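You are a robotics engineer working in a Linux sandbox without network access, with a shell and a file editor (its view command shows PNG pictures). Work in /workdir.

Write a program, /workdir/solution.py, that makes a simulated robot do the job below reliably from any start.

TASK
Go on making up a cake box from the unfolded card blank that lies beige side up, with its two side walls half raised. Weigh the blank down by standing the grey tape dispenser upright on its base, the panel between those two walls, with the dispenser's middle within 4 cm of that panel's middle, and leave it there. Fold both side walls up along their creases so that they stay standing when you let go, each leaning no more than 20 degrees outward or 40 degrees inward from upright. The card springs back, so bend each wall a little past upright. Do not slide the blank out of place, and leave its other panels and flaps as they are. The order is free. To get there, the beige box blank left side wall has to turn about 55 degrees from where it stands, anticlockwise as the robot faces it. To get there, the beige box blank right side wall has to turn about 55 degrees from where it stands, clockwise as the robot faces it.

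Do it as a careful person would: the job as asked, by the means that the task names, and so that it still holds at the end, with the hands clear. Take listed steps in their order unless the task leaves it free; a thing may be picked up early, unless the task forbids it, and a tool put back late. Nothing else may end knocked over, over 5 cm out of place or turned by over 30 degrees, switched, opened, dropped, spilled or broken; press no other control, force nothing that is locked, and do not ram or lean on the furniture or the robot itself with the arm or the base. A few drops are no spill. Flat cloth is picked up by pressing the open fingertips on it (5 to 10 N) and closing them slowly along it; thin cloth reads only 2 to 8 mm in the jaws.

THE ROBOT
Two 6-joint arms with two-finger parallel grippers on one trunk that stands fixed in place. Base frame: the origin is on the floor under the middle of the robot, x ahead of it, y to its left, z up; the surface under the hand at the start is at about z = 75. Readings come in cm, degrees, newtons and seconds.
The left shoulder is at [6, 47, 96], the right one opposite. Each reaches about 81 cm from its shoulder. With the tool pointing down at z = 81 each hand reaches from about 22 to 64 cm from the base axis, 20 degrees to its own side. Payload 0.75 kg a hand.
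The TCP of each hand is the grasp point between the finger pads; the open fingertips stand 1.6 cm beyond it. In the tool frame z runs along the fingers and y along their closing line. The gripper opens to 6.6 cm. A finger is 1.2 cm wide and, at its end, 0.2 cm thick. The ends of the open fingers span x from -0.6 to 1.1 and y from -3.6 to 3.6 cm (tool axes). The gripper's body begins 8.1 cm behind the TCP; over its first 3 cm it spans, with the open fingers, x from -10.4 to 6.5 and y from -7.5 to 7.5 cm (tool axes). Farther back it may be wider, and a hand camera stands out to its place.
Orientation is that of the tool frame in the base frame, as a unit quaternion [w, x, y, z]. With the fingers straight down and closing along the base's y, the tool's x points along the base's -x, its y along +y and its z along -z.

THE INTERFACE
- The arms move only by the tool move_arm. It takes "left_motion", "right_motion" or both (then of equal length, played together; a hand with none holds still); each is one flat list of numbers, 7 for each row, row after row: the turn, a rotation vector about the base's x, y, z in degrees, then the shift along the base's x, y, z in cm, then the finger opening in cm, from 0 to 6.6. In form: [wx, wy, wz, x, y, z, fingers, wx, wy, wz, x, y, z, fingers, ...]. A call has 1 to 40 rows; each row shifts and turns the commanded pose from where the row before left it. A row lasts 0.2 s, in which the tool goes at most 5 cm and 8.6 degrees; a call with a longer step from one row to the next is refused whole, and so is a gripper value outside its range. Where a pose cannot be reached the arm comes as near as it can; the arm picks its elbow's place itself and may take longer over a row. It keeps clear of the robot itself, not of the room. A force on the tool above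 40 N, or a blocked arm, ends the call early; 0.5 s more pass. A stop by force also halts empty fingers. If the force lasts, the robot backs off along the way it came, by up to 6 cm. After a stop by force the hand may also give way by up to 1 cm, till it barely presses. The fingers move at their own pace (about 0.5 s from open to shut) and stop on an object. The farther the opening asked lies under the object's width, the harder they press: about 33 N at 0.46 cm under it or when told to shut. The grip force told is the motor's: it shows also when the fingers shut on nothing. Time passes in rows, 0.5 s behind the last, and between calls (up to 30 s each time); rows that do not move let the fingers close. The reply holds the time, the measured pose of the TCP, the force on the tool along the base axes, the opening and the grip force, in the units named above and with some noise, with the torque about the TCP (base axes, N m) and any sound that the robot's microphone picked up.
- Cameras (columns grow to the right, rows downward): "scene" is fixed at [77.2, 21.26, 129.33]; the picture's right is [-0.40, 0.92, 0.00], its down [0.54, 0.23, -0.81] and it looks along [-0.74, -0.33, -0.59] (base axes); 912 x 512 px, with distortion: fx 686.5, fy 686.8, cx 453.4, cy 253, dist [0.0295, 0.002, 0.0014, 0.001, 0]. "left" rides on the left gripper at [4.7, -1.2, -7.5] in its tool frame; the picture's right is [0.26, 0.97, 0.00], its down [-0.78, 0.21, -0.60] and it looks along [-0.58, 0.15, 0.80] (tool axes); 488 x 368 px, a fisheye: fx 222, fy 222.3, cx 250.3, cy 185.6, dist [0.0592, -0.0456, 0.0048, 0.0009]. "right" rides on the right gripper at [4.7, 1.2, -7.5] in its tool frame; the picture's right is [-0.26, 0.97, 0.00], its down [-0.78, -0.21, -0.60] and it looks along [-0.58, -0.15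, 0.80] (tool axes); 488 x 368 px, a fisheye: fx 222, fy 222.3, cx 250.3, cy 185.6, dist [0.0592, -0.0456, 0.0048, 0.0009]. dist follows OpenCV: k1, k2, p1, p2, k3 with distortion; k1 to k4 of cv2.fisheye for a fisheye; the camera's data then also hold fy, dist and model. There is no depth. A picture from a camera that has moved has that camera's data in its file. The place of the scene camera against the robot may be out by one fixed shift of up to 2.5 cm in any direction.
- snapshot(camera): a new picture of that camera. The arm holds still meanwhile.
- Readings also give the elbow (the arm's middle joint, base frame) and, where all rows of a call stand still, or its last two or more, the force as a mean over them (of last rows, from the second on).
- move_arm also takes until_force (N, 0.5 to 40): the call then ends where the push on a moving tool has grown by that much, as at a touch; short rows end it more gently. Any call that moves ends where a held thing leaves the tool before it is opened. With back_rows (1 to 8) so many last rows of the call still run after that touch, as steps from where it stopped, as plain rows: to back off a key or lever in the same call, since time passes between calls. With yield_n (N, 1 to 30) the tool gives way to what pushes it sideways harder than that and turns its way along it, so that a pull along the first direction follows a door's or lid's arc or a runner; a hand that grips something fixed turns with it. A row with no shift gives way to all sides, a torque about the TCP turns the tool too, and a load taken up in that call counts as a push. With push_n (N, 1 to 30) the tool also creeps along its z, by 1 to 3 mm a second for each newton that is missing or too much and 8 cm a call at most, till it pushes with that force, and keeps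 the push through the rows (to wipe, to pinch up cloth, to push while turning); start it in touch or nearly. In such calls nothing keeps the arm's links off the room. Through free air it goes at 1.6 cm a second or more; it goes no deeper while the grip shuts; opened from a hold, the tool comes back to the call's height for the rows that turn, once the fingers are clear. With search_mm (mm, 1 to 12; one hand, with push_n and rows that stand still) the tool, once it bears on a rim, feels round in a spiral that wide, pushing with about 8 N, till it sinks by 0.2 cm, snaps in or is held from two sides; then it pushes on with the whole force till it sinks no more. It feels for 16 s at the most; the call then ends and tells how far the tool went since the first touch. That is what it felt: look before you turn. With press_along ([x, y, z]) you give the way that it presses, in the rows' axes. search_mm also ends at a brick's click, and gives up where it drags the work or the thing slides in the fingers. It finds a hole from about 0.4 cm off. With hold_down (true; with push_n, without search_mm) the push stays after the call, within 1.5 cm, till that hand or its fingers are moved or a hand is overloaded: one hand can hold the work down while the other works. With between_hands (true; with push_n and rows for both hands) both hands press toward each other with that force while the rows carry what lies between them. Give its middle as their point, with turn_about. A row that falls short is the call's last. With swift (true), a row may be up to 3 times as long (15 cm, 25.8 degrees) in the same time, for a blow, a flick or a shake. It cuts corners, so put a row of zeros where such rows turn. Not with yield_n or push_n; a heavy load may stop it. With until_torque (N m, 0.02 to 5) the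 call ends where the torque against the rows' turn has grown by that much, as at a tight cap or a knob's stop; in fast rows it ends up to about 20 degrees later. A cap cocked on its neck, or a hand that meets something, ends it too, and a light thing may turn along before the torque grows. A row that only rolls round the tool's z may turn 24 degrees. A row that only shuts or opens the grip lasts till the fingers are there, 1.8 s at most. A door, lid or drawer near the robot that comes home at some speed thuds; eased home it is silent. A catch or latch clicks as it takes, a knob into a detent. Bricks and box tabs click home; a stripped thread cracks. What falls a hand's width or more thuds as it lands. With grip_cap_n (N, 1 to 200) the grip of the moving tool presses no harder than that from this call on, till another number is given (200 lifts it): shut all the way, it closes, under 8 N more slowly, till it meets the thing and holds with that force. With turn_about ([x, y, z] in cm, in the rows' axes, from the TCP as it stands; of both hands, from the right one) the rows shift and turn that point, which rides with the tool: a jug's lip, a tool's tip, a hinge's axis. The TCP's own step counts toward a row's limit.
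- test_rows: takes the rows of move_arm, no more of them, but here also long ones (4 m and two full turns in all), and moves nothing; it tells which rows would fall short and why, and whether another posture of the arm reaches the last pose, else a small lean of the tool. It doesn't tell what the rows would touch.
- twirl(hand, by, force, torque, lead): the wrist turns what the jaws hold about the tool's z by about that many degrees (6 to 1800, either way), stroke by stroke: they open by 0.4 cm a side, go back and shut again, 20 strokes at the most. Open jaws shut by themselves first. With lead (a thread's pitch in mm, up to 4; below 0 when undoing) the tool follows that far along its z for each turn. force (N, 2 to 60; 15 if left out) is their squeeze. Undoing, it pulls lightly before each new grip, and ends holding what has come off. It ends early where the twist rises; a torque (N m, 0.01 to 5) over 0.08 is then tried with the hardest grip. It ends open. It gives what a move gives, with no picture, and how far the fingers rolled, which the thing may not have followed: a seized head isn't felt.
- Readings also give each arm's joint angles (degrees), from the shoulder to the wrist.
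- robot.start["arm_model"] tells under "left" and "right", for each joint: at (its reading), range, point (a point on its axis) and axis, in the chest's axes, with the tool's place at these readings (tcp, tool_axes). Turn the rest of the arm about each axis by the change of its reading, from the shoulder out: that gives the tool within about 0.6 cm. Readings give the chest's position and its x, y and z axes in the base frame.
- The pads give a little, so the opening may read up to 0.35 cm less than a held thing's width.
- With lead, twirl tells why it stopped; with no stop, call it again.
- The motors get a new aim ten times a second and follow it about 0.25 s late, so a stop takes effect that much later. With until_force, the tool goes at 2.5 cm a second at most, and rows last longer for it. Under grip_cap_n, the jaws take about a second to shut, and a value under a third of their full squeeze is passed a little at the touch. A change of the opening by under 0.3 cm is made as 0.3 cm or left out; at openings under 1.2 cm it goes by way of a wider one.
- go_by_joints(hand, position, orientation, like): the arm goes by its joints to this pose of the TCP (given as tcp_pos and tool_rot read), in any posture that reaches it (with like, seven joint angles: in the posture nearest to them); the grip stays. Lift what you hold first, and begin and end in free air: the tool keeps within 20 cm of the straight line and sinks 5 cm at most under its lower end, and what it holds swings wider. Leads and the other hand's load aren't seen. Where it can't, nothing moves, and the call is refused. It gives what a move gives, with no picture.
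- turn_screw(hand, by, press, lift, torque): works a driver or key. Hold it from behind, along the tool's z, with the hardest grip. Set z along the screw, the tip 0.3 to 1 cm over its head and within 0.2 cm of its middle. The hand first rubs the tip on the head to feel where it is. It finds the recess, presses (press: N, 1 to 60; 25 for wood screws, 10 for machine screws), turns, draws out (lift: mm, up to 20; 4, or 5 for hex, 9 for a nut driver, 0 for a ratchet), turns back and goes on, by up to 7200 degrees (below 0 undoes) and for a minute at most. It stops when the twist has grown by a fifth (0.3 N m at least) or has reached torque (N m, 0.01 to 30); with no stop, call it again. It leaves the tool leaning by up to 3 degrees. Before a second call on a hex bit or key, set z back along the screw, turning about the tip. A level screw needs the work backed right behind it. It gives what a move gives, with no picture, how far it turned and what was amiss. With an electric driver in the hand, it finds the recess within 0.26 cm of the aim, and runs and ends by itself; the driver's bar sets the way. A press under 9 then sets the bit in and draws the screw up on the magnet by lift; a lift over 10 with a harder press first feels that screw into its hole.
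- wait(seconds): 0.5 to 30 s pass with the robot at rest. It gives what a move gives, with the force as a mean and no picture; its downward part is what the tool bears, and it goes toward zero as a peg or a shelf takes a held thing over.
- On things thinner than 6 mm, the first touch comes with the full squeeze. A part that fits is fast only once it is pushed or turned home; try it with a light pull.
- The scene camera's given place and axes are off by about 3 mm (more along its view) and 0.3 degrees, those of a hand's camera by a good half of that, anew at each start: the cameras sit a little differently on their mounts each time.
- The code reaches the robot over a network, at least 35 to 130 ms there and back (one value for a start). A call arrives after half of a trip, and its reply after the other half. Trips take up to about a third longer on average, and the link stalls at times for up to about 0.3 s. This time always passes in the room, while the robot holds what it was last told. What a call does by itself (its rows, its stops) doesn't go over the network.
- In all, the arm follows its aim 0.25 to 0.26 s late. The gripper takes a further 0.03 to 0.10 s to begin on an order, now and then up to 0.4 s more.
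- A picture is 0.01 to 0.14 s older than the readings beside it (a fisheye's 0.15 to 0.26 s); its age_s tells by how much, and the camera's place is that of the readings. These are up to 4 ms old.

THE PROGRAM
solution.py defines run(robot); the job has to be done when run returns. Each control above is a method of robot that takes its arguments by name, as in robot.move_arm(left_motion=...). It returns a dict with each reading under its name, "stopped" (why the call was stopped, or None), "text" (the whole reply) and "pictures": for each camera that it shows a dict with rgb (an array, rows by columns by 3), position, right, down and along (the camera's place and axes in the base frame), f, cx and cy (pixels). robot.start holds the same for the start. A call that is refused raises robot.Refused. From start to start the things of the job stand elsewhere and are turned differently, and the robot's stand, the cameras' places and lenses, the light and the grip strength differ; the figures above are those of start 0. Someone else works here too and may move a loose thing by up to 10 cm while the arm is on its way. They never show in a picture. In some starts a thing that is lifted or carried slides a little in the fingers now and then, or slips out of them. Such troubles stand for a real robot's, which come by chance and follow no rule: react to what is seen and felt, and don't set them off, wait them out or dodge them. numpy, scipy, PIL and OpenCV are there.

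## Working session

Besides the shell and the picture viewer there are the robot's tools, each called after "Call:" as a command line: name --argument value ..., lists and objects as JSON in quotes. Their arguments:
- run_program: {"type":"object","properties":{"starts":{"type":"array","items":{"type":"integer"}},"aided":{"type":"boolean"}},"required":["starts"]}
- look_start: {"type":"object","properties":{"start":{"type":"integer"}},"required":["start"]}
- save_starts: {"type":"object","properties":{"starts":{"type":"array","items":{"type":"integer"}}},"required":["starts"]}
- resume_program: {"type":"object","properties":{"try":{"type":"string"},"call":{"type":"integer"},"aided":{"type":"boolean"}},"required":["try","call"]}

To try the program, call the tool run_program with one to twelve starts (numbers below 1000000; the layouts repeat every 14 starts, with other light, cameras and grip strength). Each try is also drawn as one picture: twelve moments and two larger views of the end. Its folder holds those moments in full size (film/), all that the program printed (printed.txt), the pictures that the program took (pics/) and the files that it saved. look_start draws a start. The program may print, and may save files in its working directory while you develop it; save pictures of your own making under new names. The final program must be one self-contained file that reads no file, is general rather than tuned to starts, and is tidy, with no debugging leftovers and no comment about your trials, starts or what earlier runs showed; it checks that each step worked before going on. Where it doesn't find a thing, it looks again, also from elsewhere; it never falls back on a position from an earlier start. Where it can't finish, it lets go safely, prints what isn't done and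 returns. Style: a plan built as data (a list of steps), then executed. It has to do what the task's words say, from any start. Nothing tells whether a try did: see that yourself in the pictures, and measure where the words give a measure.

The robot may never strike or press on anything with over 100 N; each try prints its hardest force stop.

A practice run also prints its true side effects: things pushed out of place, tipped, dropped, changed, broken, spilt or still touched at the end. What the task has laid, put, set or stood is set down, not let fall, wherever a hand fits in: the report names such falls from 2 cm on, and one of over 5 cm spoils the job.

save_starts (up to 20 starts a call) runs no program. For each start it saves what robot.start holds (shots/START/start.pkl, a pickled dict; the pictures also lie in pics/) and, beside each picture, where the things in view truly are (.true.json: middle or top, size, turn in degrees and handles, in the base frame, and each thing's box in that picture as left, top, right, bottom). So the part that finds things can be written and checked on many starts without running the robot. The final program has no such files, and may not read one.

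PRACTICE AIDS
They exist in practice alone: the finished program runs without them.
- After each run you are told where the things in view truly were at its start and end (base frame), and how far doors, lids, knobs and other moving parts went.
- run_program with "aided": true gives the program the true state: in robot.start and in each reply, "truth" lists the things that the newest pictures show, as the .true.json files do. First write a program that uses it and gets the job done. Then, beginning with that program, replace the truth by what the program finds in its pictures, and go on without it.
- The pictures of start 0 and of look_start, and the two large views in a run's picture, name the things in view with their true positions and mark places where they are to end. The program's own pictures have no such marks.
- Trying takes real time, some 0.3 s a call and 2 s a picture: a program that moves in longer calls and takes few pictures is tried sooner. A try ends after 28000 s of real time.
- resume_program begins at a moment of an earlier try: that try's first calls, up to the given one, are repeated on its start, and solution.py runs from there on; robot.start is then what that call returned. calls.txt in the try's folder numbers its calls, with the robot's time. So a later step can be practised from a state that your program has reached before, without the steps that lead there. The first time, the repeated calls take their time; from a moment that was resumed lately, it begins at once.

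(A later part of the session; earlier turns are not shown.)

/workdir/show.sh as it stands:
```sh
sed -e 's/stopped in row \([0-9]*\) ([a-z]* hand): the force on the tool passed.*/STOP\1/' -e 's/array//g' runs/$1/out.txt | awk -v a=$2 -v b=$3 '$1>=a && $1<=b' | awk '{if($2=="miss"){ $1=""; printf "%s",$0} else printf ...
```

```bash
cd /workdir && sh show.sh 010_start3 1 46 | sed 's/miss.*span/sp/'; sh show.sh 010_start8 24 103 | grep -E "true|touch|survey|wall|hold"
```

```text
1 true [36.5, -13.6, 78.6] -50.0 0
1 survey {'walls': ([45., 45.]), 'blank': ([37.81, 13.09, -0.01]), 'pressed': None, 'dispenser': ([ 36.21, -12.64, 75.02, -49.47, 0.03, 0. ])}
2 mv r 5.8 [35.95, -43.73, 97.67] F8 -7.3 w 6.6 sp 37.3
3 mv l 11.0 [37.57, 28.11, 89.11] F17 -2.2 w 6.6 sp 37.5
4 true [36.5, -13.6, 78.6] -50.0 0
5 true [36.5, -13.6, 78.6] -50.0 0
5 cal ('left',) [-0.07 0. 0.26] [ 1.81 0.42 -2.99 -0.05 0.09 -0.2 ] [38.22 12.32 0.02]
6 mv l 15.6 [36.25, 43.79, 97.5] F9 -8.5 w 6.6 sp 36.8
7 mv r 20.6 [38.44, -2.86, 89.07] F15 0.9 w 6.6 sp 50.9
8 true [36.5, -13.6, 78.6] -50.0 0
9 true [36.5, -13.6, 78.6] -50.0 0
9 cal ('right',) [-0.1 -0.11 0.11] [-1.21 0.11 0.8 0.05 0.09 -0.13] [38.17 12.23 0.01]
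9 pick_up ('right', ([ 0. , 0. , 2.6, 180. , 0. , 180. ]))
10 mv r 28.5 [36.39, -13.51, 86.2] F6 5.4 w 6.6 sp 45.7
11 true [36.5, -13.6, 78.6] -50.0 0
11 look r [-1.66 -0.41 0.67 0.17 -0.05 -0.1 ] [(29, 0.94), (0, 0.0), (0, 0.0), (44, 1.0)] rel [ 0.04 -0.01 11.1 ]
12 mv r 29.9 [36.23, -13.55, 84.19] F5 4.9 w 6.6 sp 45.4
13 true [36.5, -13.6, 78.6] -50.0 0
13 look r [-1.43 -0.46 0.57 0.15 -0.06 -0.07] [(22, 0.96), (0, 0.0), (0, 0.0), (51, 1.0)] rel [-0.02 -0.19 9.09]
14 mv r 31.4 [36.34, -13.47, 82.21] F6 5.5 w 6.6 sp 45.4
15 true [36.5, -13.6, 78.6] -50.0 0
15 look r [-1.43 -0.4 0.45 0.15 -0.12 -0.1 ] [(16, 1.0), (0, 0.0), (0, 0.0), (47, 0.9)] rel [ 0.03 -0.07 7.09]
16 mv r 33.3 [36.34, -13.48, 79.7] F7 6.2 w 6.6 sp 45.1
17 mv r 34.7 [36.22, -13.58, 77.53] F7 5.5 w 6.6 sp 45.0
18 mv r 36.2 [36.26, -13.54, 77.51] F11 7.2 w 5.78 
19 mv r 38.4 [35.98, -13.79, 78.87] F18 -17.6 w 5.78 sp 45.2
20 mv r 39.6 [36.29, -13.5, 79.97] F17 -16.5 w 5.78 sp 45.3
20 carry ('right', ([ 25.17, 2.23, 75. , -59.99, 0. , 0. ]))
21 mv r 40.7 [36.44, -13.48, 81.35] F17 -16.8 w 5.78 sp 45.5
22 mv r 43.1 [32.52, -8.29, 81.83] F20 -3.0 w 5.78 sp 46.9
23 mv r 45.0 [28.71, -3.13, 81.21] F21 -4.2 w 5.78 sp 49.5
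24 mv r 47.0 [24.8, 2.25, 81.07] F24 -3.8 w 5.78 sp 52.9
24 set_down ('right', ([ 25.17, 2.23, 75. , -59.99, 0. , 0. ]))
25 true [25.0, 2.0, 82.1] -59.0 1
25 hold [-0.81 -0.89 0.29 0.25 -0.11 -0.11] [ 24.78 2.27 78.58 -59.6 -2.57 -1.76] tcp in disp [0.35 0.13 2.35] [-0.04 0.03 -1. ]
26 mv r 48.5 [25.34, 1.91, 79.71] F29 -13.3 w 5.78 sp 51.8
27 true [25.5, 1.6, 80.7] -60.0 2
27 hold [-0.78 -0.96 0.3 0.26 -0.11 -0.11] [ 25.31 2.02 77.25 -60.42 -0.38 -0.25] tcp in disp [0.33 0.14 2.35] [-0.04 0.03 -1. ]
28 mv r 50.2 [25.25, 2.1, 79.19] F1 -0.3 w 5.78 sp 51.5
29 mv r 51.0 [25.25, 2.12, 78.83] F2 0.1 w 5.78 
30 mv r 51.7 [25.22, 2.08, 78.55] F4 0.4 w 5.78 
31 mv r 52.5 [25.23, 2.07, 78.16] F1 0.7 w 5.78 
32 mv r 53.3 [25.23, 2.13, 77.96] F3 2.2 w 5.78 
33 mv r 54.0 [25.18, 2.16, 77.76] F3 3.1 w 5.78 
34 mv r 54.8 [25.16, 2.17, 77.63] F14 6.3 w 5.78 
35 mv r 55.5 [25.17, 2.18, 77.63] F13 12.0 w 5.78 
35 touch [ 25.14 2.33 75.17 -60.07 0.74 0.48]
36 mv r 58.0 [25.19, 2.16, 77.63] F2 0.0 w 6.6 
37 mv r 60.5 [25.35, 2.51, 80.64] F9 -8.8 w 6.6 sp 51.8
38 mv r 62.5 [25.55, 2.73, 89.2] F8 -8.3 w 6.6 sp 53.5
39 true [25.4, 2.0, 78.7] -60.0 1
39 look r [-1.78 -0.9 0.55 0.03 -0.1 -0.33] [(26, 0.9), (3, 0.75), (0, 0.0), (72, 0.96)] rel [-0.35 0.61 13.86]
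40 mv r 67.6 [35.85, -43.69, 98.96] F11 -5.0 w 6.6 sp 38.2
40 pick_up ('left', ([ 0. , 0. , 2.6, 180. , 0. , 180. ]))
41 mv l 72.4 [25.28, 2.27, 86.3] F7 6.0 w 6.6 sp 49.4
42 true [26.0, -5.3, 78.7] -55.0 1
43 mv l 74.2 [25.19, 2.22, 88.86] F10 -9.8 w 6.6 sp 50.2
44 true [26.0, -5.3, 78.7] -55.0 1
44 survey {'walls': ([45., 45.]), 'blank': ([37.85, 6.18, 5.98]), 'pressed': -1, 'dispenser': ([63.79, 32.23, 75.01, 96.55, -0. , 0.02])}
44 pick_up ('left', ([ 0. , 0. , 2.6, -0. , 27. , 180. ]))
45 mv l 82.4 [63.65, 31.91, 86.43] F5 4.0 w 6.6 sp 57.2
46 true [26.0, -5.3, 78.7] -55.0 1

28 true [35.0, 3.5, 85.1] 75.0 2
28 hold [-2.43 -0.19 0.28 -0. 0.36 -0.28] [34.74 3.98 81.89 73.41 0.5 -0.74] tcp in disp [-0.19 -0.03 2.39] [ 0.33 -0. -0.94]
30 true [34.5, 3.7, 81.2] 76.0 1
30 hold [-3.24 -0.07 0.74 0.08 0.24 -0.46] [34.45 4.1 77.81 75.07 0.71 -0.67] tcp in disp [-0.18 0. 2.41] [ 0.34 0.01 -0.94]
35 touch [34.31 4.54 75.27 74.66 -0.41 -0.01]
39 true [34.3, 4.2, 78.7] 76.0 1
42 true [34.3, 4.2, 78.7] 76.0 1
44 true [34.3, 4.2, 78.7] 76.0 1
46 true [34.3, 4.2, 78.7] 76.0 1
48 true [34.3, 4.2, 78.7] 76.0 1
59 true [49.6, 3.8, 86.1] 170.0 1
59 hold [-0.68 -2.15 -0.05 -0.16 -0.65 0.25] [ 49.96 4.32 82.64 173.81 1.86 -0.56] tcp in disp [0.13 0.13 2.4 ] [-0.52 0.02 -0.86]
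61 true [49.1, 3.9, 81.6] 169.0 3
61 hold [-0.89 -2.09 -0.09 -0.17 -0.67 0.24] [ 49.45 4.38 78.19 173.07 0.82 0.6 ] tcp in disp [0.11 0.12 2.35] [-0.5 0.03 -0.86]
64 touch [ 49.59 4.24 75.75 172.57 0.19 0.11]
68 true [49.1, 3.7, 78.7] 169.0 0
71 true [49.1, 3.7, 78.7] 169.0 0
71 wall ('right',) 44.1
71 push_wall ('right', np.float64(44.10053315442292), 113.0)
73 true [49.1, 3.7, 78.7] 169.0 0
80 true [49.1, 3.7, 78.7] 169.0 0
80 wall ('right',) 103.9
83 true [49.1, 3.7, 78.7] 169.0 0
83 wall ('left',) 44.3
83 push_wall ('left', np.float64(44.32323578912736), 113.0)
85 true [49.1, 3.7, 78.7] 169.0 0
92 true [49.1, 3.7, 78.7] 169.0 0
92 wall ('left',) 101.3
94 true [49.1, 3.7, 78.7] 169.0 0
95 true [49.1, 3.7, 78.7] 169.0 0
97 true [49.1, 3.7, 78.7] 169.0 0
99 true [49.1, 3.7, 78.7] 169.0 0
101 true [49.1, 3.7, 78.7] 169.0 0
103 true [49.1, 3.7, 78.7] 169.0 0
103 survey {'walls': ([103.9 , 101.26]), 'blank': ([47.26, 4.33, -2.84]), 'pressed': None, 'dispenser': ([ 62.96, 24.09, 75. , -96.15, 0.05, 0.02])}
```

View /workdir/runs/010_start3/film.png

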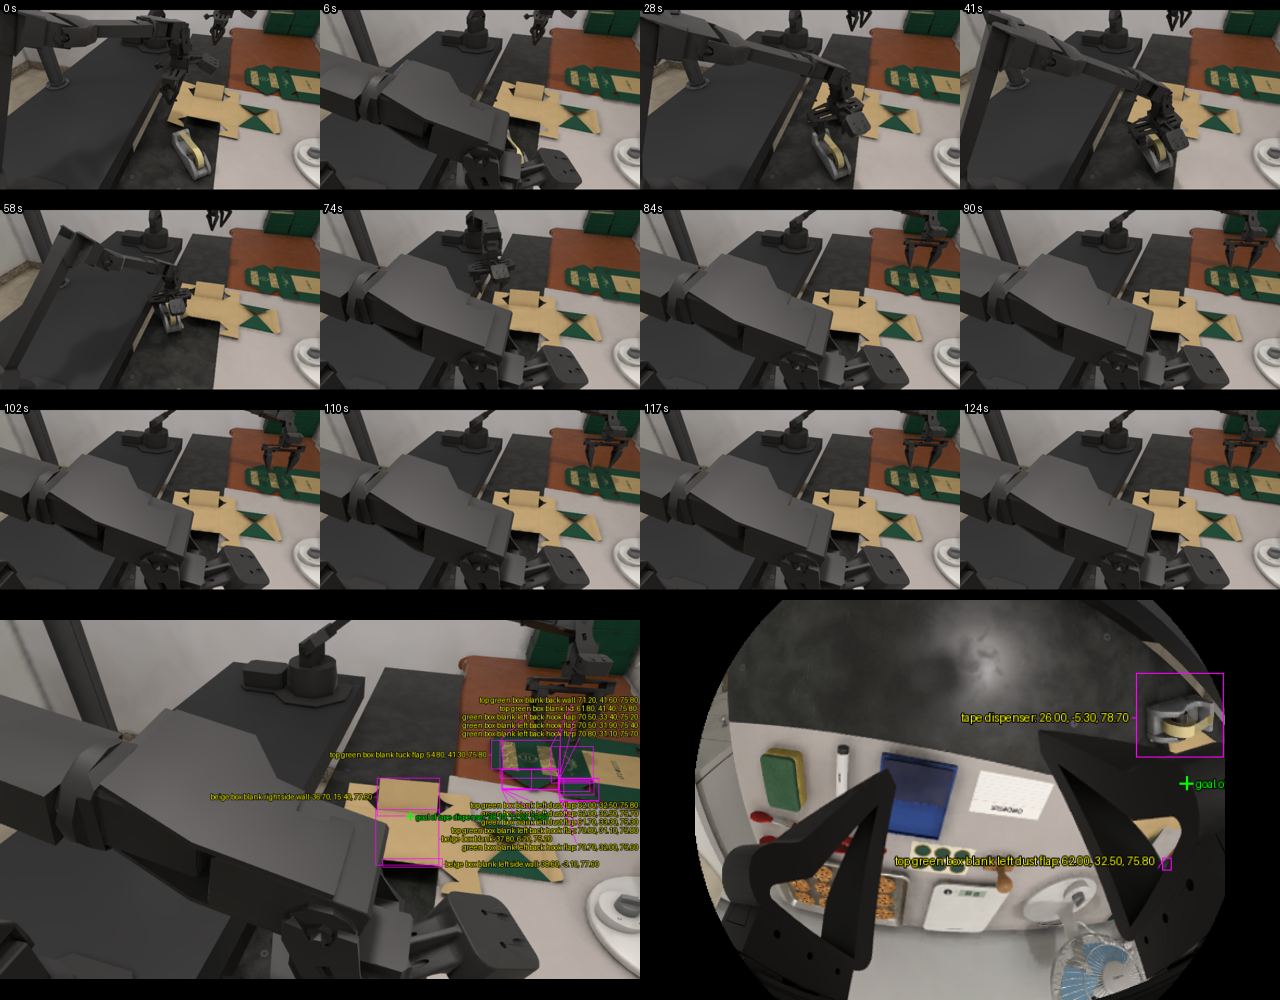

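```bash
cd /workdir; wc -l src/*; cat src/a_model.py src/b_vision.py
```

```text
  180 src/a_model.py
  320 src/b_vision.py
  212 src/c_arm.py
  428 src/d_job.py
   45 src/z_log.py
 1185 total
"""Weigh a cake-box blank down with the tape dispenser and fold up its side walls.

Shape models of the blank and the dispenser are fitted to the yellow edges in the
pictures. A fit to a hand camera's picture also tells where that hand truly is, which
the joint readings give only roughly. Lengths are in cm, angles in degrees.
"""
import functools
import itertools
from collections import namedtuple

import cv2
import numpy as np
from scipy import ndimage
from scipy.spatial.transform import Rotation

TABLE = 75.0
UP = np.array([0.0, 0.0, 1.0])
HANDS = ("right", "left")
SIDE = {"right": -1, "left": 1}


def turn(yaw=0.0, pitch=0.0, roll=0.0):
    return Rotation.from_euler("ZYX", [yaw, pitch, roll], degrees=True).as_matrix()


def from_rotvec(vector):
    return Rotation.from_rotvec(vector, degrees=True).as_matrix()


def to_rotvec(matrix):
    return Rotation.from_matrix(matrix).as_rotvec(degrees=True)


def frame(position=(0, 0, 0), rotation=np.eye(3)):
    pose = np.eye(4)
    pose[:3, :3], pose[:3, 3] = rotation, position
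    return pose


def apply(pose, points):
    return np.asarray(points, float) @ pose[:3, :3].T + pose[:3, 3]


def unit(vectors):
    return vectors / (np.linalg.norm(vectors, axis=-1, keepdims=True) + 1e-12)


def wrap(angle):
    return (angle + 180.0) % 360.0 - 180.0


# ---------------------------------------------------------------- shapes

PLAIN, YELLOW, HIDDEN = 0, 1, 2


class Mesh:
    """Convex faces, each with the look of its front (anticlockwise) and of its back."""

    def __init__(self, faces):
        self.points = np.vstack([corners for corners, _, _ in faces])
        triangles, looks, edges, first = [], [], [], 0
        for corners, front, back in faces:
            n = len(corners)
            triangles += [(first, first + i, first + i + 1) for i in range(1, n - 1)]
            looks += [(front, back)] * (n - 2)
            edges += [(first + i, first + (i + 1) % n) for i in range(n)]
            first += n
        self.triangles, self.looks, self.edges = map(np.array, (triangles, looks, edges))

    def cast(self, origin, rays):
        """The look of and the distance to what each ray meets first."""
        a, b, c = (self.points[self.triangles[:, i]] - origin for i in range(3))
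        volume = np.einsum("ij,ij->i", a, np.cross(b, c))
        sign = np.sign(volume)[:, None]
        u, v, w = (rays @ (sign * np.cross(p, q)).T for p, q in ((b, c), (c, a), (a, b)))
        inside = (u >= 0) & (v >= 0) & (w >= 0) & (np.abs(volume) > 1e-9)
        distance = np.where(inside, np.abs(volume) / np.maximum(u + v + w, 1e-12), np.inf)
        hit, nearest = distance.argmin(1), distance.min(1)
        look = self.looks[hit, (volume[hit] > 0).astype(int)]
        return np.where(np.isfinite(nearest), look, PLAIN), nearest


# The blank's frame: origin under the middle of its base, x toward the lid.
BASE_X, BASE_Y, WALL, CARD = 6.1, 6.9, 6.73, 0.08
HOOK_ARC = [(3.3 - 3.2 * np.sin(t), WALL - 3.3 * np.cos(t)) for t in np.linspace(0, np.pi / 2, 5)]
HOOK = ([(0.1, 0), (WALL, 0), (WALL, WALL), HOOK_ARC[0]], [(WALL, WALL)] + HOOK_ARC[::-1])
DUST_FLAP = [(0, 0), (12.1, 0), (6.3, 6.15), (5.3, 6.15)]


def panel(pose, outline, side=1):
    corners = apply(pose, [(x, side * y, 0) for x, y in outline])
    normal = np.cross(corners[1] - corners[0], corners[2] - corners[0])
    return (corners, YELLOW, PLAIN) if normal @ pose[:3, 2] > 0 else (corners, PLAIN, YELLOW)


def rectangle(x0, x1, y0, y1):
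    return [(x0, y0), (x1, y0), (x1, y1), (x0, y1)]


@functools.lru_cache
def resting_panels(pressed=None):
    """The faces and corner points of all panels but the side walls.

    pressed tells where something holds the springy front wall flat: 0 on the wall itself, else on that side's flap.
    """
    back = frame((BASE_X, 0, CARD))
    front = frame((-BASE_X, 0, CARD), turn(180, -11.5 * (pressed is None)))
    lid = back @ frame((WALL, 0, 0))
    tuck = lid @ frame((11.9, 0, 0), turn(0, -24))
    faces = [panel(frame((0, 0, CARD)), rectangle(-BASE_X, BASE_X, -BASE_Y, BASE_Y)),
             panel(back, rectangle(0, WALL, -7, 7)), panel(front, rectangle(0, WALL, -7, 7)),
             panel(lid, rectangle(0, 11.9, -6.8, 6.8)), panel(tuck, [(0, -6.8), (2.1, -6.4), (2.1, 6.4), (0, 6.8)])]
    for wall, side, angle in ((back, 1, 8.6), (back, -1, 5.6),
                              (front, 1, 6.5 * (pressed != -1)), (front, -1, 10.5 * (pressed != 1))):
        hinge = wall @ frame((0, 7 * side, 0), turn(roll=side * angle))
        faces += [panel(hinge, part, side) for part in HOOK]
    for side in (1, -1):
        faces.append(panel(lid @ frame((0, 6.8 * side, 0), turn(roll=side * 163.6)), DUST_FLAP, side))
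    return faces, Mesh(faces).points


def side_wall(side, angle):
    hinge = frame((0, side * BASE_Y, CARD), turn(roll=side * angle))
    return panel(hinge, rectangle(-BASE_X, BASE_X, 0, WALL), side)


def prism(outline, y0, y1, look):
    """A convex outline in x and z, drawn out along y."""
    near, far = (np.array([(x, y, z) for x, z in outline], float) for y in (y0, y1))
    rim = [np.array([near[i - 1], near[i], far[i], far[i - 1]]) for i in range(len(outline))]
    return [(corners, look, look) for corners in [near, far] + rim]


def circle(x, z, radius, n):
    return [(x + radius * np.cos(t), z + radius * np.sin(t)) for t in np.arange(n) * 2 * np.pi / n]


# The dispenser's frame: origin under its middle, x from the cutter toward the roll.
DISPENSER_X, DISPENSER_Y = 7.5, 2.9
CHEEK = [(-7.4, 5.4), (-6.1, 5.5), (-4.3, 3.4), (-1.0, 3.5), (3.3, 5.3), (6.3, 3.6), (7.45, 1.8)]
ROLL_X, ROLL_Z, ROLL_R, TAPE_Y = 2.7, 4.03, 3.25, 0.96
STRIP = [(-6.63, 5.68), (2.4, 7.24)]


def dispenser_faces():
    faces = prism(circle(ROLL_X, ROLL_Z, ROLL_R, 20), -TAPE_Y, TAPE_Y, YELLOW)
    faces += prism(STRIP, -TAPE_Y, TAPE_Y, YELLOW)[2:3]
    faces += prism(circle(ROLL_X, ROLL_Z, 1.6, 8), -2.1, 2.1, PLAIN)
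    faces += prism(rectangle(-7.4, 7.4, 0, 1.6), -2.1, 2.1, PLAIN)
    faces += prism(rectangle(-7.3, -6.0, 1.6, 5.4), -2.1, 2.1, PLAIN)
    for (x0, z0), (x1, z1) in zip(CHEEK, CHEEK[1:]):
        for side in (1, -1):
            faces += prism([(x0, 0), (x1, 0), (x1, z1), (x0, z0)], side * 2.1, side * DISPENSER_Y, PLAIN)
    return faces


# The outline of an open finger's end as the hand's camera sees it, in the tool's frame.
FINGER_END = np.array([(-0.58, 3.4, -0.8), (-0.25, 3.4, 1.6), (0.75, 3.4, 1.6), (0.8, 3.6, 1.6), (1.38, 4.8, -0.8)])


def finger_faces(opening):
    """Wedges that enclose the fingers, in the tool's frame."""
    faces = []
    for side in (1, -1):
        tip, root = (np.array([(x, side * (opening / 2 + y), z) for x, y in outline])
                     for outline, z in ((rectangle(-0.6, 1.1, -0.2, 0.7), 2.0),
                                        (rectangle(-2.0, 3.3, -0.2, 5.0), -6.0)))
        faces += [(np.array([tip[i - 1], tip[i], root[i], root[i - 1]]), HIDDEN, HIDDEN) for i in range(4)]
    return faces


def placed(pose, faces):
    return [(apply(pose, corners), front, back) for corners, front, back in faces]


DISPENSER = dispenser_faces()
DISPENSER_POINTS = Mesh(DISPENSER).points


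# ---------------------------------------------------------------- vision
# A state is a dict with "blank" (x, y, yaw), "walls" (the angles from flat of the
# walls on the robot's right and left), "pressed" (see resting_panels), "dispenser" (x, y,
# z, yaw, pitch, roll) and "camera" (the rotation vector and shift that correct its pose).


def blank_pose(state):
    x, y, yaw = state["blank"]
    return frame((x, y, TABLE), turn(yaw))


def dispenser_pose(state):
    return frame(state["dispenser"][:3], turn(*state["dispenser"][3:]))


def dispenser_state(pose):
    return np.r_[pose[:3, 3], Rotation.from_matrix(pose[:3, :3]).as_euler("ZYX", degrees=True)]


def parts(state):
    """The name, pose, faces and corner points of each part that a state holds."""
    found = []
    if "blank" in state:
        pose = blank_pose(state)
        found.append(("blank", pose, *resting_panels(state.get("pressed"))))
        for hand, angle in zip(HANDS, state["walls"]):
            face = side_wall(SIDE[hand], angle)
            found.append((hand + " wall", pose, [face], face[0]))
    if "dispenser" in state:
        found.append(("dispenser", dispenser_pose(state), DISPENSER, DISPENSER_POINTS))
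    return found


def yellowness(rgb):
    """A picture's yellow chroma, and a mask of what is as yellow as card or tape."""
    image = cv2.GaussianBlur(rgb.astype(np.float32), (0, 0), 0.7)
    pixels = image[::4, ::4].reshape(-1, 3)
    pixels = pixels[(pixels.min(1) > 30) & (pixels.max(1) < 245) & (np.ptp(pixels, axis=1) < 0.25 * pixels.max(1))]
    if len(pixels) > 200:
        image = image / np.median(pixels / pixels.mean(1, keepdims=True), axis=0)
    red, green, blue = cv2.split(image)
    chroma = np.clip(np.minimum(green - blue - 0.4 * np.maximum(red - green, 0), red - blue), 0, None)
    return chroma, np.clip((chroma / (green + 40) - 0.07) / 0.06, 0, 1)


def camera_pose(picture):
    axes = np.column_stack([picture[axis] for axis in ("right", "down", "along")])
    return frame(picture["position"], Rotation.from_matrix(axes).as_matrix())


class View:
    """One picture. Its pose is corrected about a pivot: the TCP, or the fixed camera itself."""

    def __init__(self, picture, tool=None, opening=None):
        self.lens = picture
        self.pose = camera_pose(picture)
        self.chroma, self.mask = yellowness(picture["rgb"])
        self.pivot = (self.pose if tool is None else tool)[:3, 3]
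        self.fingers = [] if tool is None else placed(tool, finger_faces(opening))

    def correction(self, state):
        rotation = from_rotvec(state["camera"][:3])
        return frame(self.pivot + state["camera"][3:] - rotation @ self.pivot, rotation)

    def camera(self, state):
        return self.correction(state) @ self.pose

    def project(self, state, points):
        """The pixels of points; those that the lens cannot see land far outside the picture."""
        x, y, z = np.moveaxis(apply(np.linalg.inv(self.camera(state)), points), -1, 0)
        k, radius = self.lens["dist"], np.hypot(x, y) + 1e-9
        angle = np.arctan2(radius, z)
        if self.lens["model"] == "fisheye":
            scale = angle * np.polyval([k[3], k[2], k[1], k[0], 1], angle ** 2) / radius
            u, v, seen = x * scale, y * scale, angle < 1.07
        else:
            x, y = x / np.maximum(z, 1e-3), y / np.maximum(z, 1e-3)
            r2 = x * x + y * y
            scale = np.polyval([k[4], k[1], k[0], 1], r2)
            u = x * scale + 2 * k[2] * x * y + k[3] * (r2 + 2 * x * x)
            v = y * scale + 2 * k[3] * x * y + k[2] * (r2 + 2 * y * y)
            seen = angle < 1.0
        pixels = np.stack([self.lens["f"] * u + self.lens["cx"], self.lens["fy"] * v + self.lens["cy"]], -1)
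        return np.where(seen[..., None], pixels, -1000.0)

    def contains(self, pixels, margin=3):
        return ((pixels > margin) & (pixels < np.array(self.mask.shape[::-1]) - margin)).all(-1)

    def mesh(self, state):
        """All that the state and the fingers put in view, and the part of each point."""
        faces, names = [], []
        for name, pose, own, points in parts(state):
            faces += placed(pose, own)
            names += [name] * len(points)
        return Mesh(faces + placed(self.correction(state), self.fingers)), np.array(names)


def sample(image, pixels):
    return ndimage.map_coordinates(image, [pixels[..., 1], pixels[..., 0]], order=1, mode="constant")


class Outline:
    """Points on the models' edges where the picture should change from plain to yellow."""

    def __init__(self, view, state):
        mesh, names = view.mesh(state)
        edges = mesh.edges[mesh.edges[:, 0] < len(names)]
        middles = mesh.points[edges].mean(1).round(3)
        edges = edges[np.unique(middles, axis=0, return_index=True)[1]]
        lengths = np.linalg.norm(mesh.points[edges[:, 0]] - mesh.points[edges[:, 1]], axis=1)
        counts = np.maximum(1, np.round(lengths / 0.5)).astype(int)
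        ends = np.repeat(edges, counts, axis=0)
        share = np.concatenate([(np.arange(n) + 0.5) / n for n in counts])[:, None]
        a, b = mesh.points[ends[:, 0]], mesh.points[ends[:, 1]]
        eye = view.camera(state)[:3, 3]
        offset = a + share * (b - a) - eye
        rays, across = unit(offset), unit(np.cross(offset, b - a)) / view.lens["f"]
        (one, one_depth), (other, other_depth) = (mesh.cast(eye, rays + s * across) for s in (0.05, -0.05))
        in_front = np.minimum(one_depth, other_depth) > np.linalg.norm(offset, axis=1) - 0.3
        keep = np.flatnonzero((one + other == YELLOW) & in_front)
        for look, s in ((one, 3), (other, -3)):
            beside = rays[keep] + s * across[keep]
            keep = keep[(mesh.cast(eye, beside)[0] == look[keep]) & view.contains(view.project(state, eye + beside))]
        self.view, self.ends, self.share, self.names = view, ends[keep], share[keep], names[ends[keep, 0]]
        self.distances = np.linalg.norm(offset[keep], axis=1)
        inward = across[keep] * np.where(one[keep] == YELLOW, 1, -1)[:, None]
        self.normals = unit(view.project(state, eye + rays[keep] + inward) - self.pixels(state))

    def pixels(self, state):
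        points = np.vstack([apply(pose, own) for _, pose, _, own in parts(state)])
        a, b = points[self.ends[:, 0]], points[self.ends[:, 1]]
        return self.view.project(state, a + self.share * (b - a))

    def contrast(self, state, reach):
        """How much yellower the picture is inside each point than outside it."""
        pixels, step = self.pixels(state), reach * self.normals
        return sample(self.view.mask, pixels + step) - sample(self.view.mask, pixels - step)

    def offsets(self, state, reach):
        """How far along its normal each point lies from a yellow edge, and whether one is there."""
        steps = np.arange(-reach - 3, reach + 3.01, 0.25)
        line = self.pixels(state)[:, None] + steps[:, None] * self.normals[:, None]
        slope = 4 * ndimage.gaussian_filter1d(sample(self.view.chroma, line), 3, axis=1, order=1)[:, 12:-12]
        mask = sample(self.view.mask, line)
        slope = slope * (mask[:, 24:] - mask[:, :-24] > 0.4)
        steps = steps[12:-12]
        best = (slope * np.exp(-0.5 * (steps / (reach + 4)) ** 2)).argmax(1)
        return steps[best], (slope.max(1) > 2) & (np.abs(steps[best]) < reach)


def shifted(state, keys, change):
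    sizes = np.cumsum([len(state[key]) for key in keys])[:-1]
    return {**state, **{key: state[key] + part for key, part in zip(keys, np.split(change, sizes))}}


def refine(view, prior, spread, state=None, reaches=(10, 6, 4, 3)):
    """Fit the entries named in spread (their doubts about the prior) to the picture's edges."""
    state, keys = state or prior, list(spread)
    sigma = np.concatenate([spread[key] for key in keys]).astype(float)
    for reach in reaches:
        outline = Outline(view, state)
        if len(outline.names) < 8:
            break
        offsets, found = outline.offsets(state, reach)
        pixels = outline.pixels(state)
        slopes = np.column_stack([((outline.pixels(shifted(state, keys, 1e-3 * step)) - pixels)
                                   * outline.normals).sum(1) * 1e3 for step in np.diag(sigma)])
        gone = np.concatenate([state[key] - prior[key] for key in keys]) / sigma
        change = np.zeros(len(sigma))
        for scale in np.geomspace(reach, reach / 5, 6):
            weights = 0.5 * found / (1 + ((offsets - slopes @ change) / scale) ** 2) ** 1.5
            change = np.linalg.solve(slopes.T * weights @ slopes + np.eye(len(sigma)),
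                                     slopes.T * weights @ offsets - gone)
        state = shifted(state, keys, change * sigma)
    return state


def support(view, state):
    """For each part: how many of its outline's points lie on an edge, and their share."""
    outline = Outline(view, state)
    offsets, found = outline.offsets(state, 5)
    good = found & (np.abs(offsets) < np.maximum(2, 0.1 * view.lens["f"] / outline.distances))
    return {name: (int(good[outline.names == name].sum()),
                   good[outline.names == name].sum() / max(1, (outline.names == name).sum()))
            for name, _, _, _ in parts(state)}


def best_fit(view, states):
    return max(states, key=lambda state: sum(count * share for count, share in support(view, state).values()))


def aim(view, state):
    """Turn a hand camera's pose to where the models' outline best parts yellow from plain."""
    outline = Outline(view, state)
    if len(outline.names) < 8:
        return state
    for step, reach in ((3.0, 8), (1.0, 4)):
        trials = [shifted(state, ["camera"], np.r_[step * np.array(turns), 0, 0, 0])
                  for turns in itertools.product(range(-2, 3), repeat=3)]
        state = max(trials, key=lambda trial: outline.contrast(trial, reach).mean())
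    return state


def locate(view, prior, spread):
    """Like refine, for a hand camera whose pose may be several degrees out."""
    return best_fit(view, [refine(view, prior, spread, start) for start in (prior, aim(view, prior))])


def finger_shift(view, tool):
    """How far the open fingers lie from their place in a hand's picture (tool axes), or None."""
    state = {"camera": np.zeros(6)}
    axes = tool[:3, :3].T @ view.pose[:3, :3]
    grid = np.array(list(itertools.product(np.linspace(-1, 1, 15), repeat=3))) * (0.6, 0.6, 1.1) @ axes.T
    shift = np.zeros(3)
    for size, blur in ((1.0, 1.3), (0.2, 0.7)):
        grey = cv2.GaussianBlur(view.lens["rgb"].mean(2), (0, 0), blur)
        shifts, scores = shift + size * grid, []
        for side in (1, -1):
            corners = FINGER_END * (1, side, 1)
            points = np.linspace(corners[[0, 1, 3]], corners[[1, 2, 4]], 10)[1:-1]
            along = unit(np.diff(view.project(state, apply(tool, points[[0, -1]])), axis=0))
            inward = side * 1.5 * along[..., ::-1] * (-1, 1)
            pixels = view.project(state, apply(tool, points + shifts[:, None, None]))
            scores.append((sample(grey, pixels - inward) - sample(grey, pixels + inward)).mean((1, 2)))
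        best = np.argmax(np.sum(scores, axis=0))
        shift = shifts[best]
    return shift if np.min(scores, axis=0)[best] > 15 else None


def blank_probes():
    """Points that look yellow and points that do not, on and round the blank."""
    mesh = Mesh(resting_panels()[0] + [side_wall(side, 45) for side in (1, -1)])
    x, y = np.meshgrid(np.arange(-16.0, 31, 1.5), np.arange(-16.5, 17, 1.5))
    eye = 1000 * UP
    rays = unit(np.stack([x, y, 0 * x], -1).reshape(-1, 3) - eye)
    look, distance = mesh.cast(eye, rays)
    points = eye + rays * np.minimum(distance, -eye[2] / rays[:, 2])[:, None]
    near = ndimage.binary_dilation((look == YELLOW).reshape(x.shape), iterations=2).ravel()
    return points[look == YELLOW], points[near & (look != YELLOW)]


def tape_probes():
    """Points along the top of the tape, and points beside it."""
    arc = [(x, z) for x, z in circle(ROLL_X, ROLL_Z, ROLL_R, 24) if x > ROLL_X and z > ROLL_Z + 1]
    top = np.array([(x, 0, z) for x, z in [*np.linspace(*STRIP, 12)[1:], *arc]])
    ends = [(-8.0, 0, 5.5), (-9.0, 0, 5.5), (8.0, 0, 4.0), (9.0, 0, 4.0)]
    return top, np.vstack([top + (0, 2.4, 0), top - (0, 2.4, 0), ends])


def peaks(view, state, probes, yaws, count):
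    """The places (x, y, yaw) on the table where the probes agree best with the picture."""
    cell, rim = 0.5, 72
    xs, ys = np.arange(15, 70, cell), np.arange(-60, 60, cell)
    x, y = np.meshgrid(*(axis[0] + cell * np.arange(-rim, len(axis) + rim) for axis in (xs, ys)), indexing="ij")
    layers = []
    for z in range(9):
        pixels = view.project(state, np.stack([x, y, 0 * x + TABLE + z], -1))
        layers.append(((sample(view.mask, pixels) - 0.5) * view.contains(pixels)).astype(np.float32))
    scores = np.zeros((len(yaws), len(xs), len(ys)), np.float32)
    for score, yaw in zip(scores, yaws):
        for points, sign in zip(probes, (1, -1)):
            for i, j, z in np.round(points @ turn(yaw).T / (cell, cell, 1) + (rim, rim, 0)).astype(int):
                score += layers[z][i:i + len(xs), j:j + len(ys)] * (sign / len(points))
    tops = np.argwhere((scores == ndimage.maximum_filter(scores, 7)) & (scores > 0.25))
    tops = sorted(tops, key=lambda top: -scores[tuple(top)])[:count]
    return [(xs[i], ys[j], float(yaws[k])) for k, i, j in tops]


def convincing(count, share, least=20):
    return count >= least and share >= 0.55


def find_blank(view, state, camera_doubt):
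    """The state with the blank that a picture shows anywhere on the table, or None."""
    for place in peaks(view, state, blank_probes(), np.arange(-180, 180, 5), 3):
        priors = [{**state, "blank": np.array(place), "pressed": pressed} for pressed in (None, -1, 0, 1)]
        fit = best_fit(view, [refine(view, prior, {"blank": (3, 3, 8), "camera": camera_doubt}, reaches=(16, 12, 8, 5, 3))
                              for prior in priors])
        if convincing(*support(view, fit)["blank"], least=60):
            return fit
    return None


def cutter_contrast(view, state):
    """How much lighter the dispenser's cutter end looks than its dark hub."""
    grey = cv2.GaussianBlur(view.lens["rgb"].mean(2), (0, 0), 1.0) + 10
    cutter, hub = (sample(grey, view.project(state, apply(dispenser_pose(state), [(x, y, z), (x, -y, z)])))
                   for x, y, z in ((-6.7, 1.9, 5.4), (ROLL_X, 1.6, 5.6)))
    return (cutter.min() - hub.min()) / (cutter.min() + hub.min()) if min(*cutter, *hub) > 0 else 0.0


def find_dispenser(view, state):
    """The state with the upright dispenser that a picture shows anywhere on the table, or None."""
    places = peaks(view, state, tape_probes(), np.arange(-180, 180, 6), 8)
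    best, best_score = None, 0.0
    for skew in (0, 12, -12):
        for x, y, yaw in places:
            prior = {**state, "dispenser": np.array([x, y, TABLE, yaw + skew, 0, 0])}
            fit = refine(view, prior, {"dispenser": (2, 2, 0.15, 12, 0.5, 0.5)}, reaches=(14, 10, 6, 4, 3))
            count, share = support(view, fit)["dispenser"]
            contrast = cutter_contrast(view, fit)
            if convincing(count, share) and contrast > -0.05 and share + contrast > best_score:
                best, best_score = fit, share + contrast
        if best_score > 1.0:
            break
    return best


def find_wall(view, state, hand):
    """The state with the wall on that hand's side at the angle that explains the picture best."""
    side, angles = SIDE[hand], np.arange(5.0, 160, 5)
    x, radius, angle = np.meshgrid(np.linspace(-5.6, 5.6, 12), (3.0, 5.0, 6.3), np.radians(angles))
    swept = np.stack([x, side * (BASE_Y + radius * np.cos(angle)), radius * np.sin(angle)], -1)
    points = apply(blank_pose(state), swept.reshape(-1, 3))
    eye, pixels = view.camera(state)[:3, 3], view.project(state, points)
    evidence = (sample(view.mask, pixels) - 0.5) * view.contains(pixels)
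    trials = [{**state, "walls": np.where(np.array(HANDS) == hand, angle, state["walls"])} for angle in angles]
    return max(trials, key=lambda trial: evidence @ (view.mesh(trial)[0].cast(eye, unit(points - eye))[0] == YELLOW))
```

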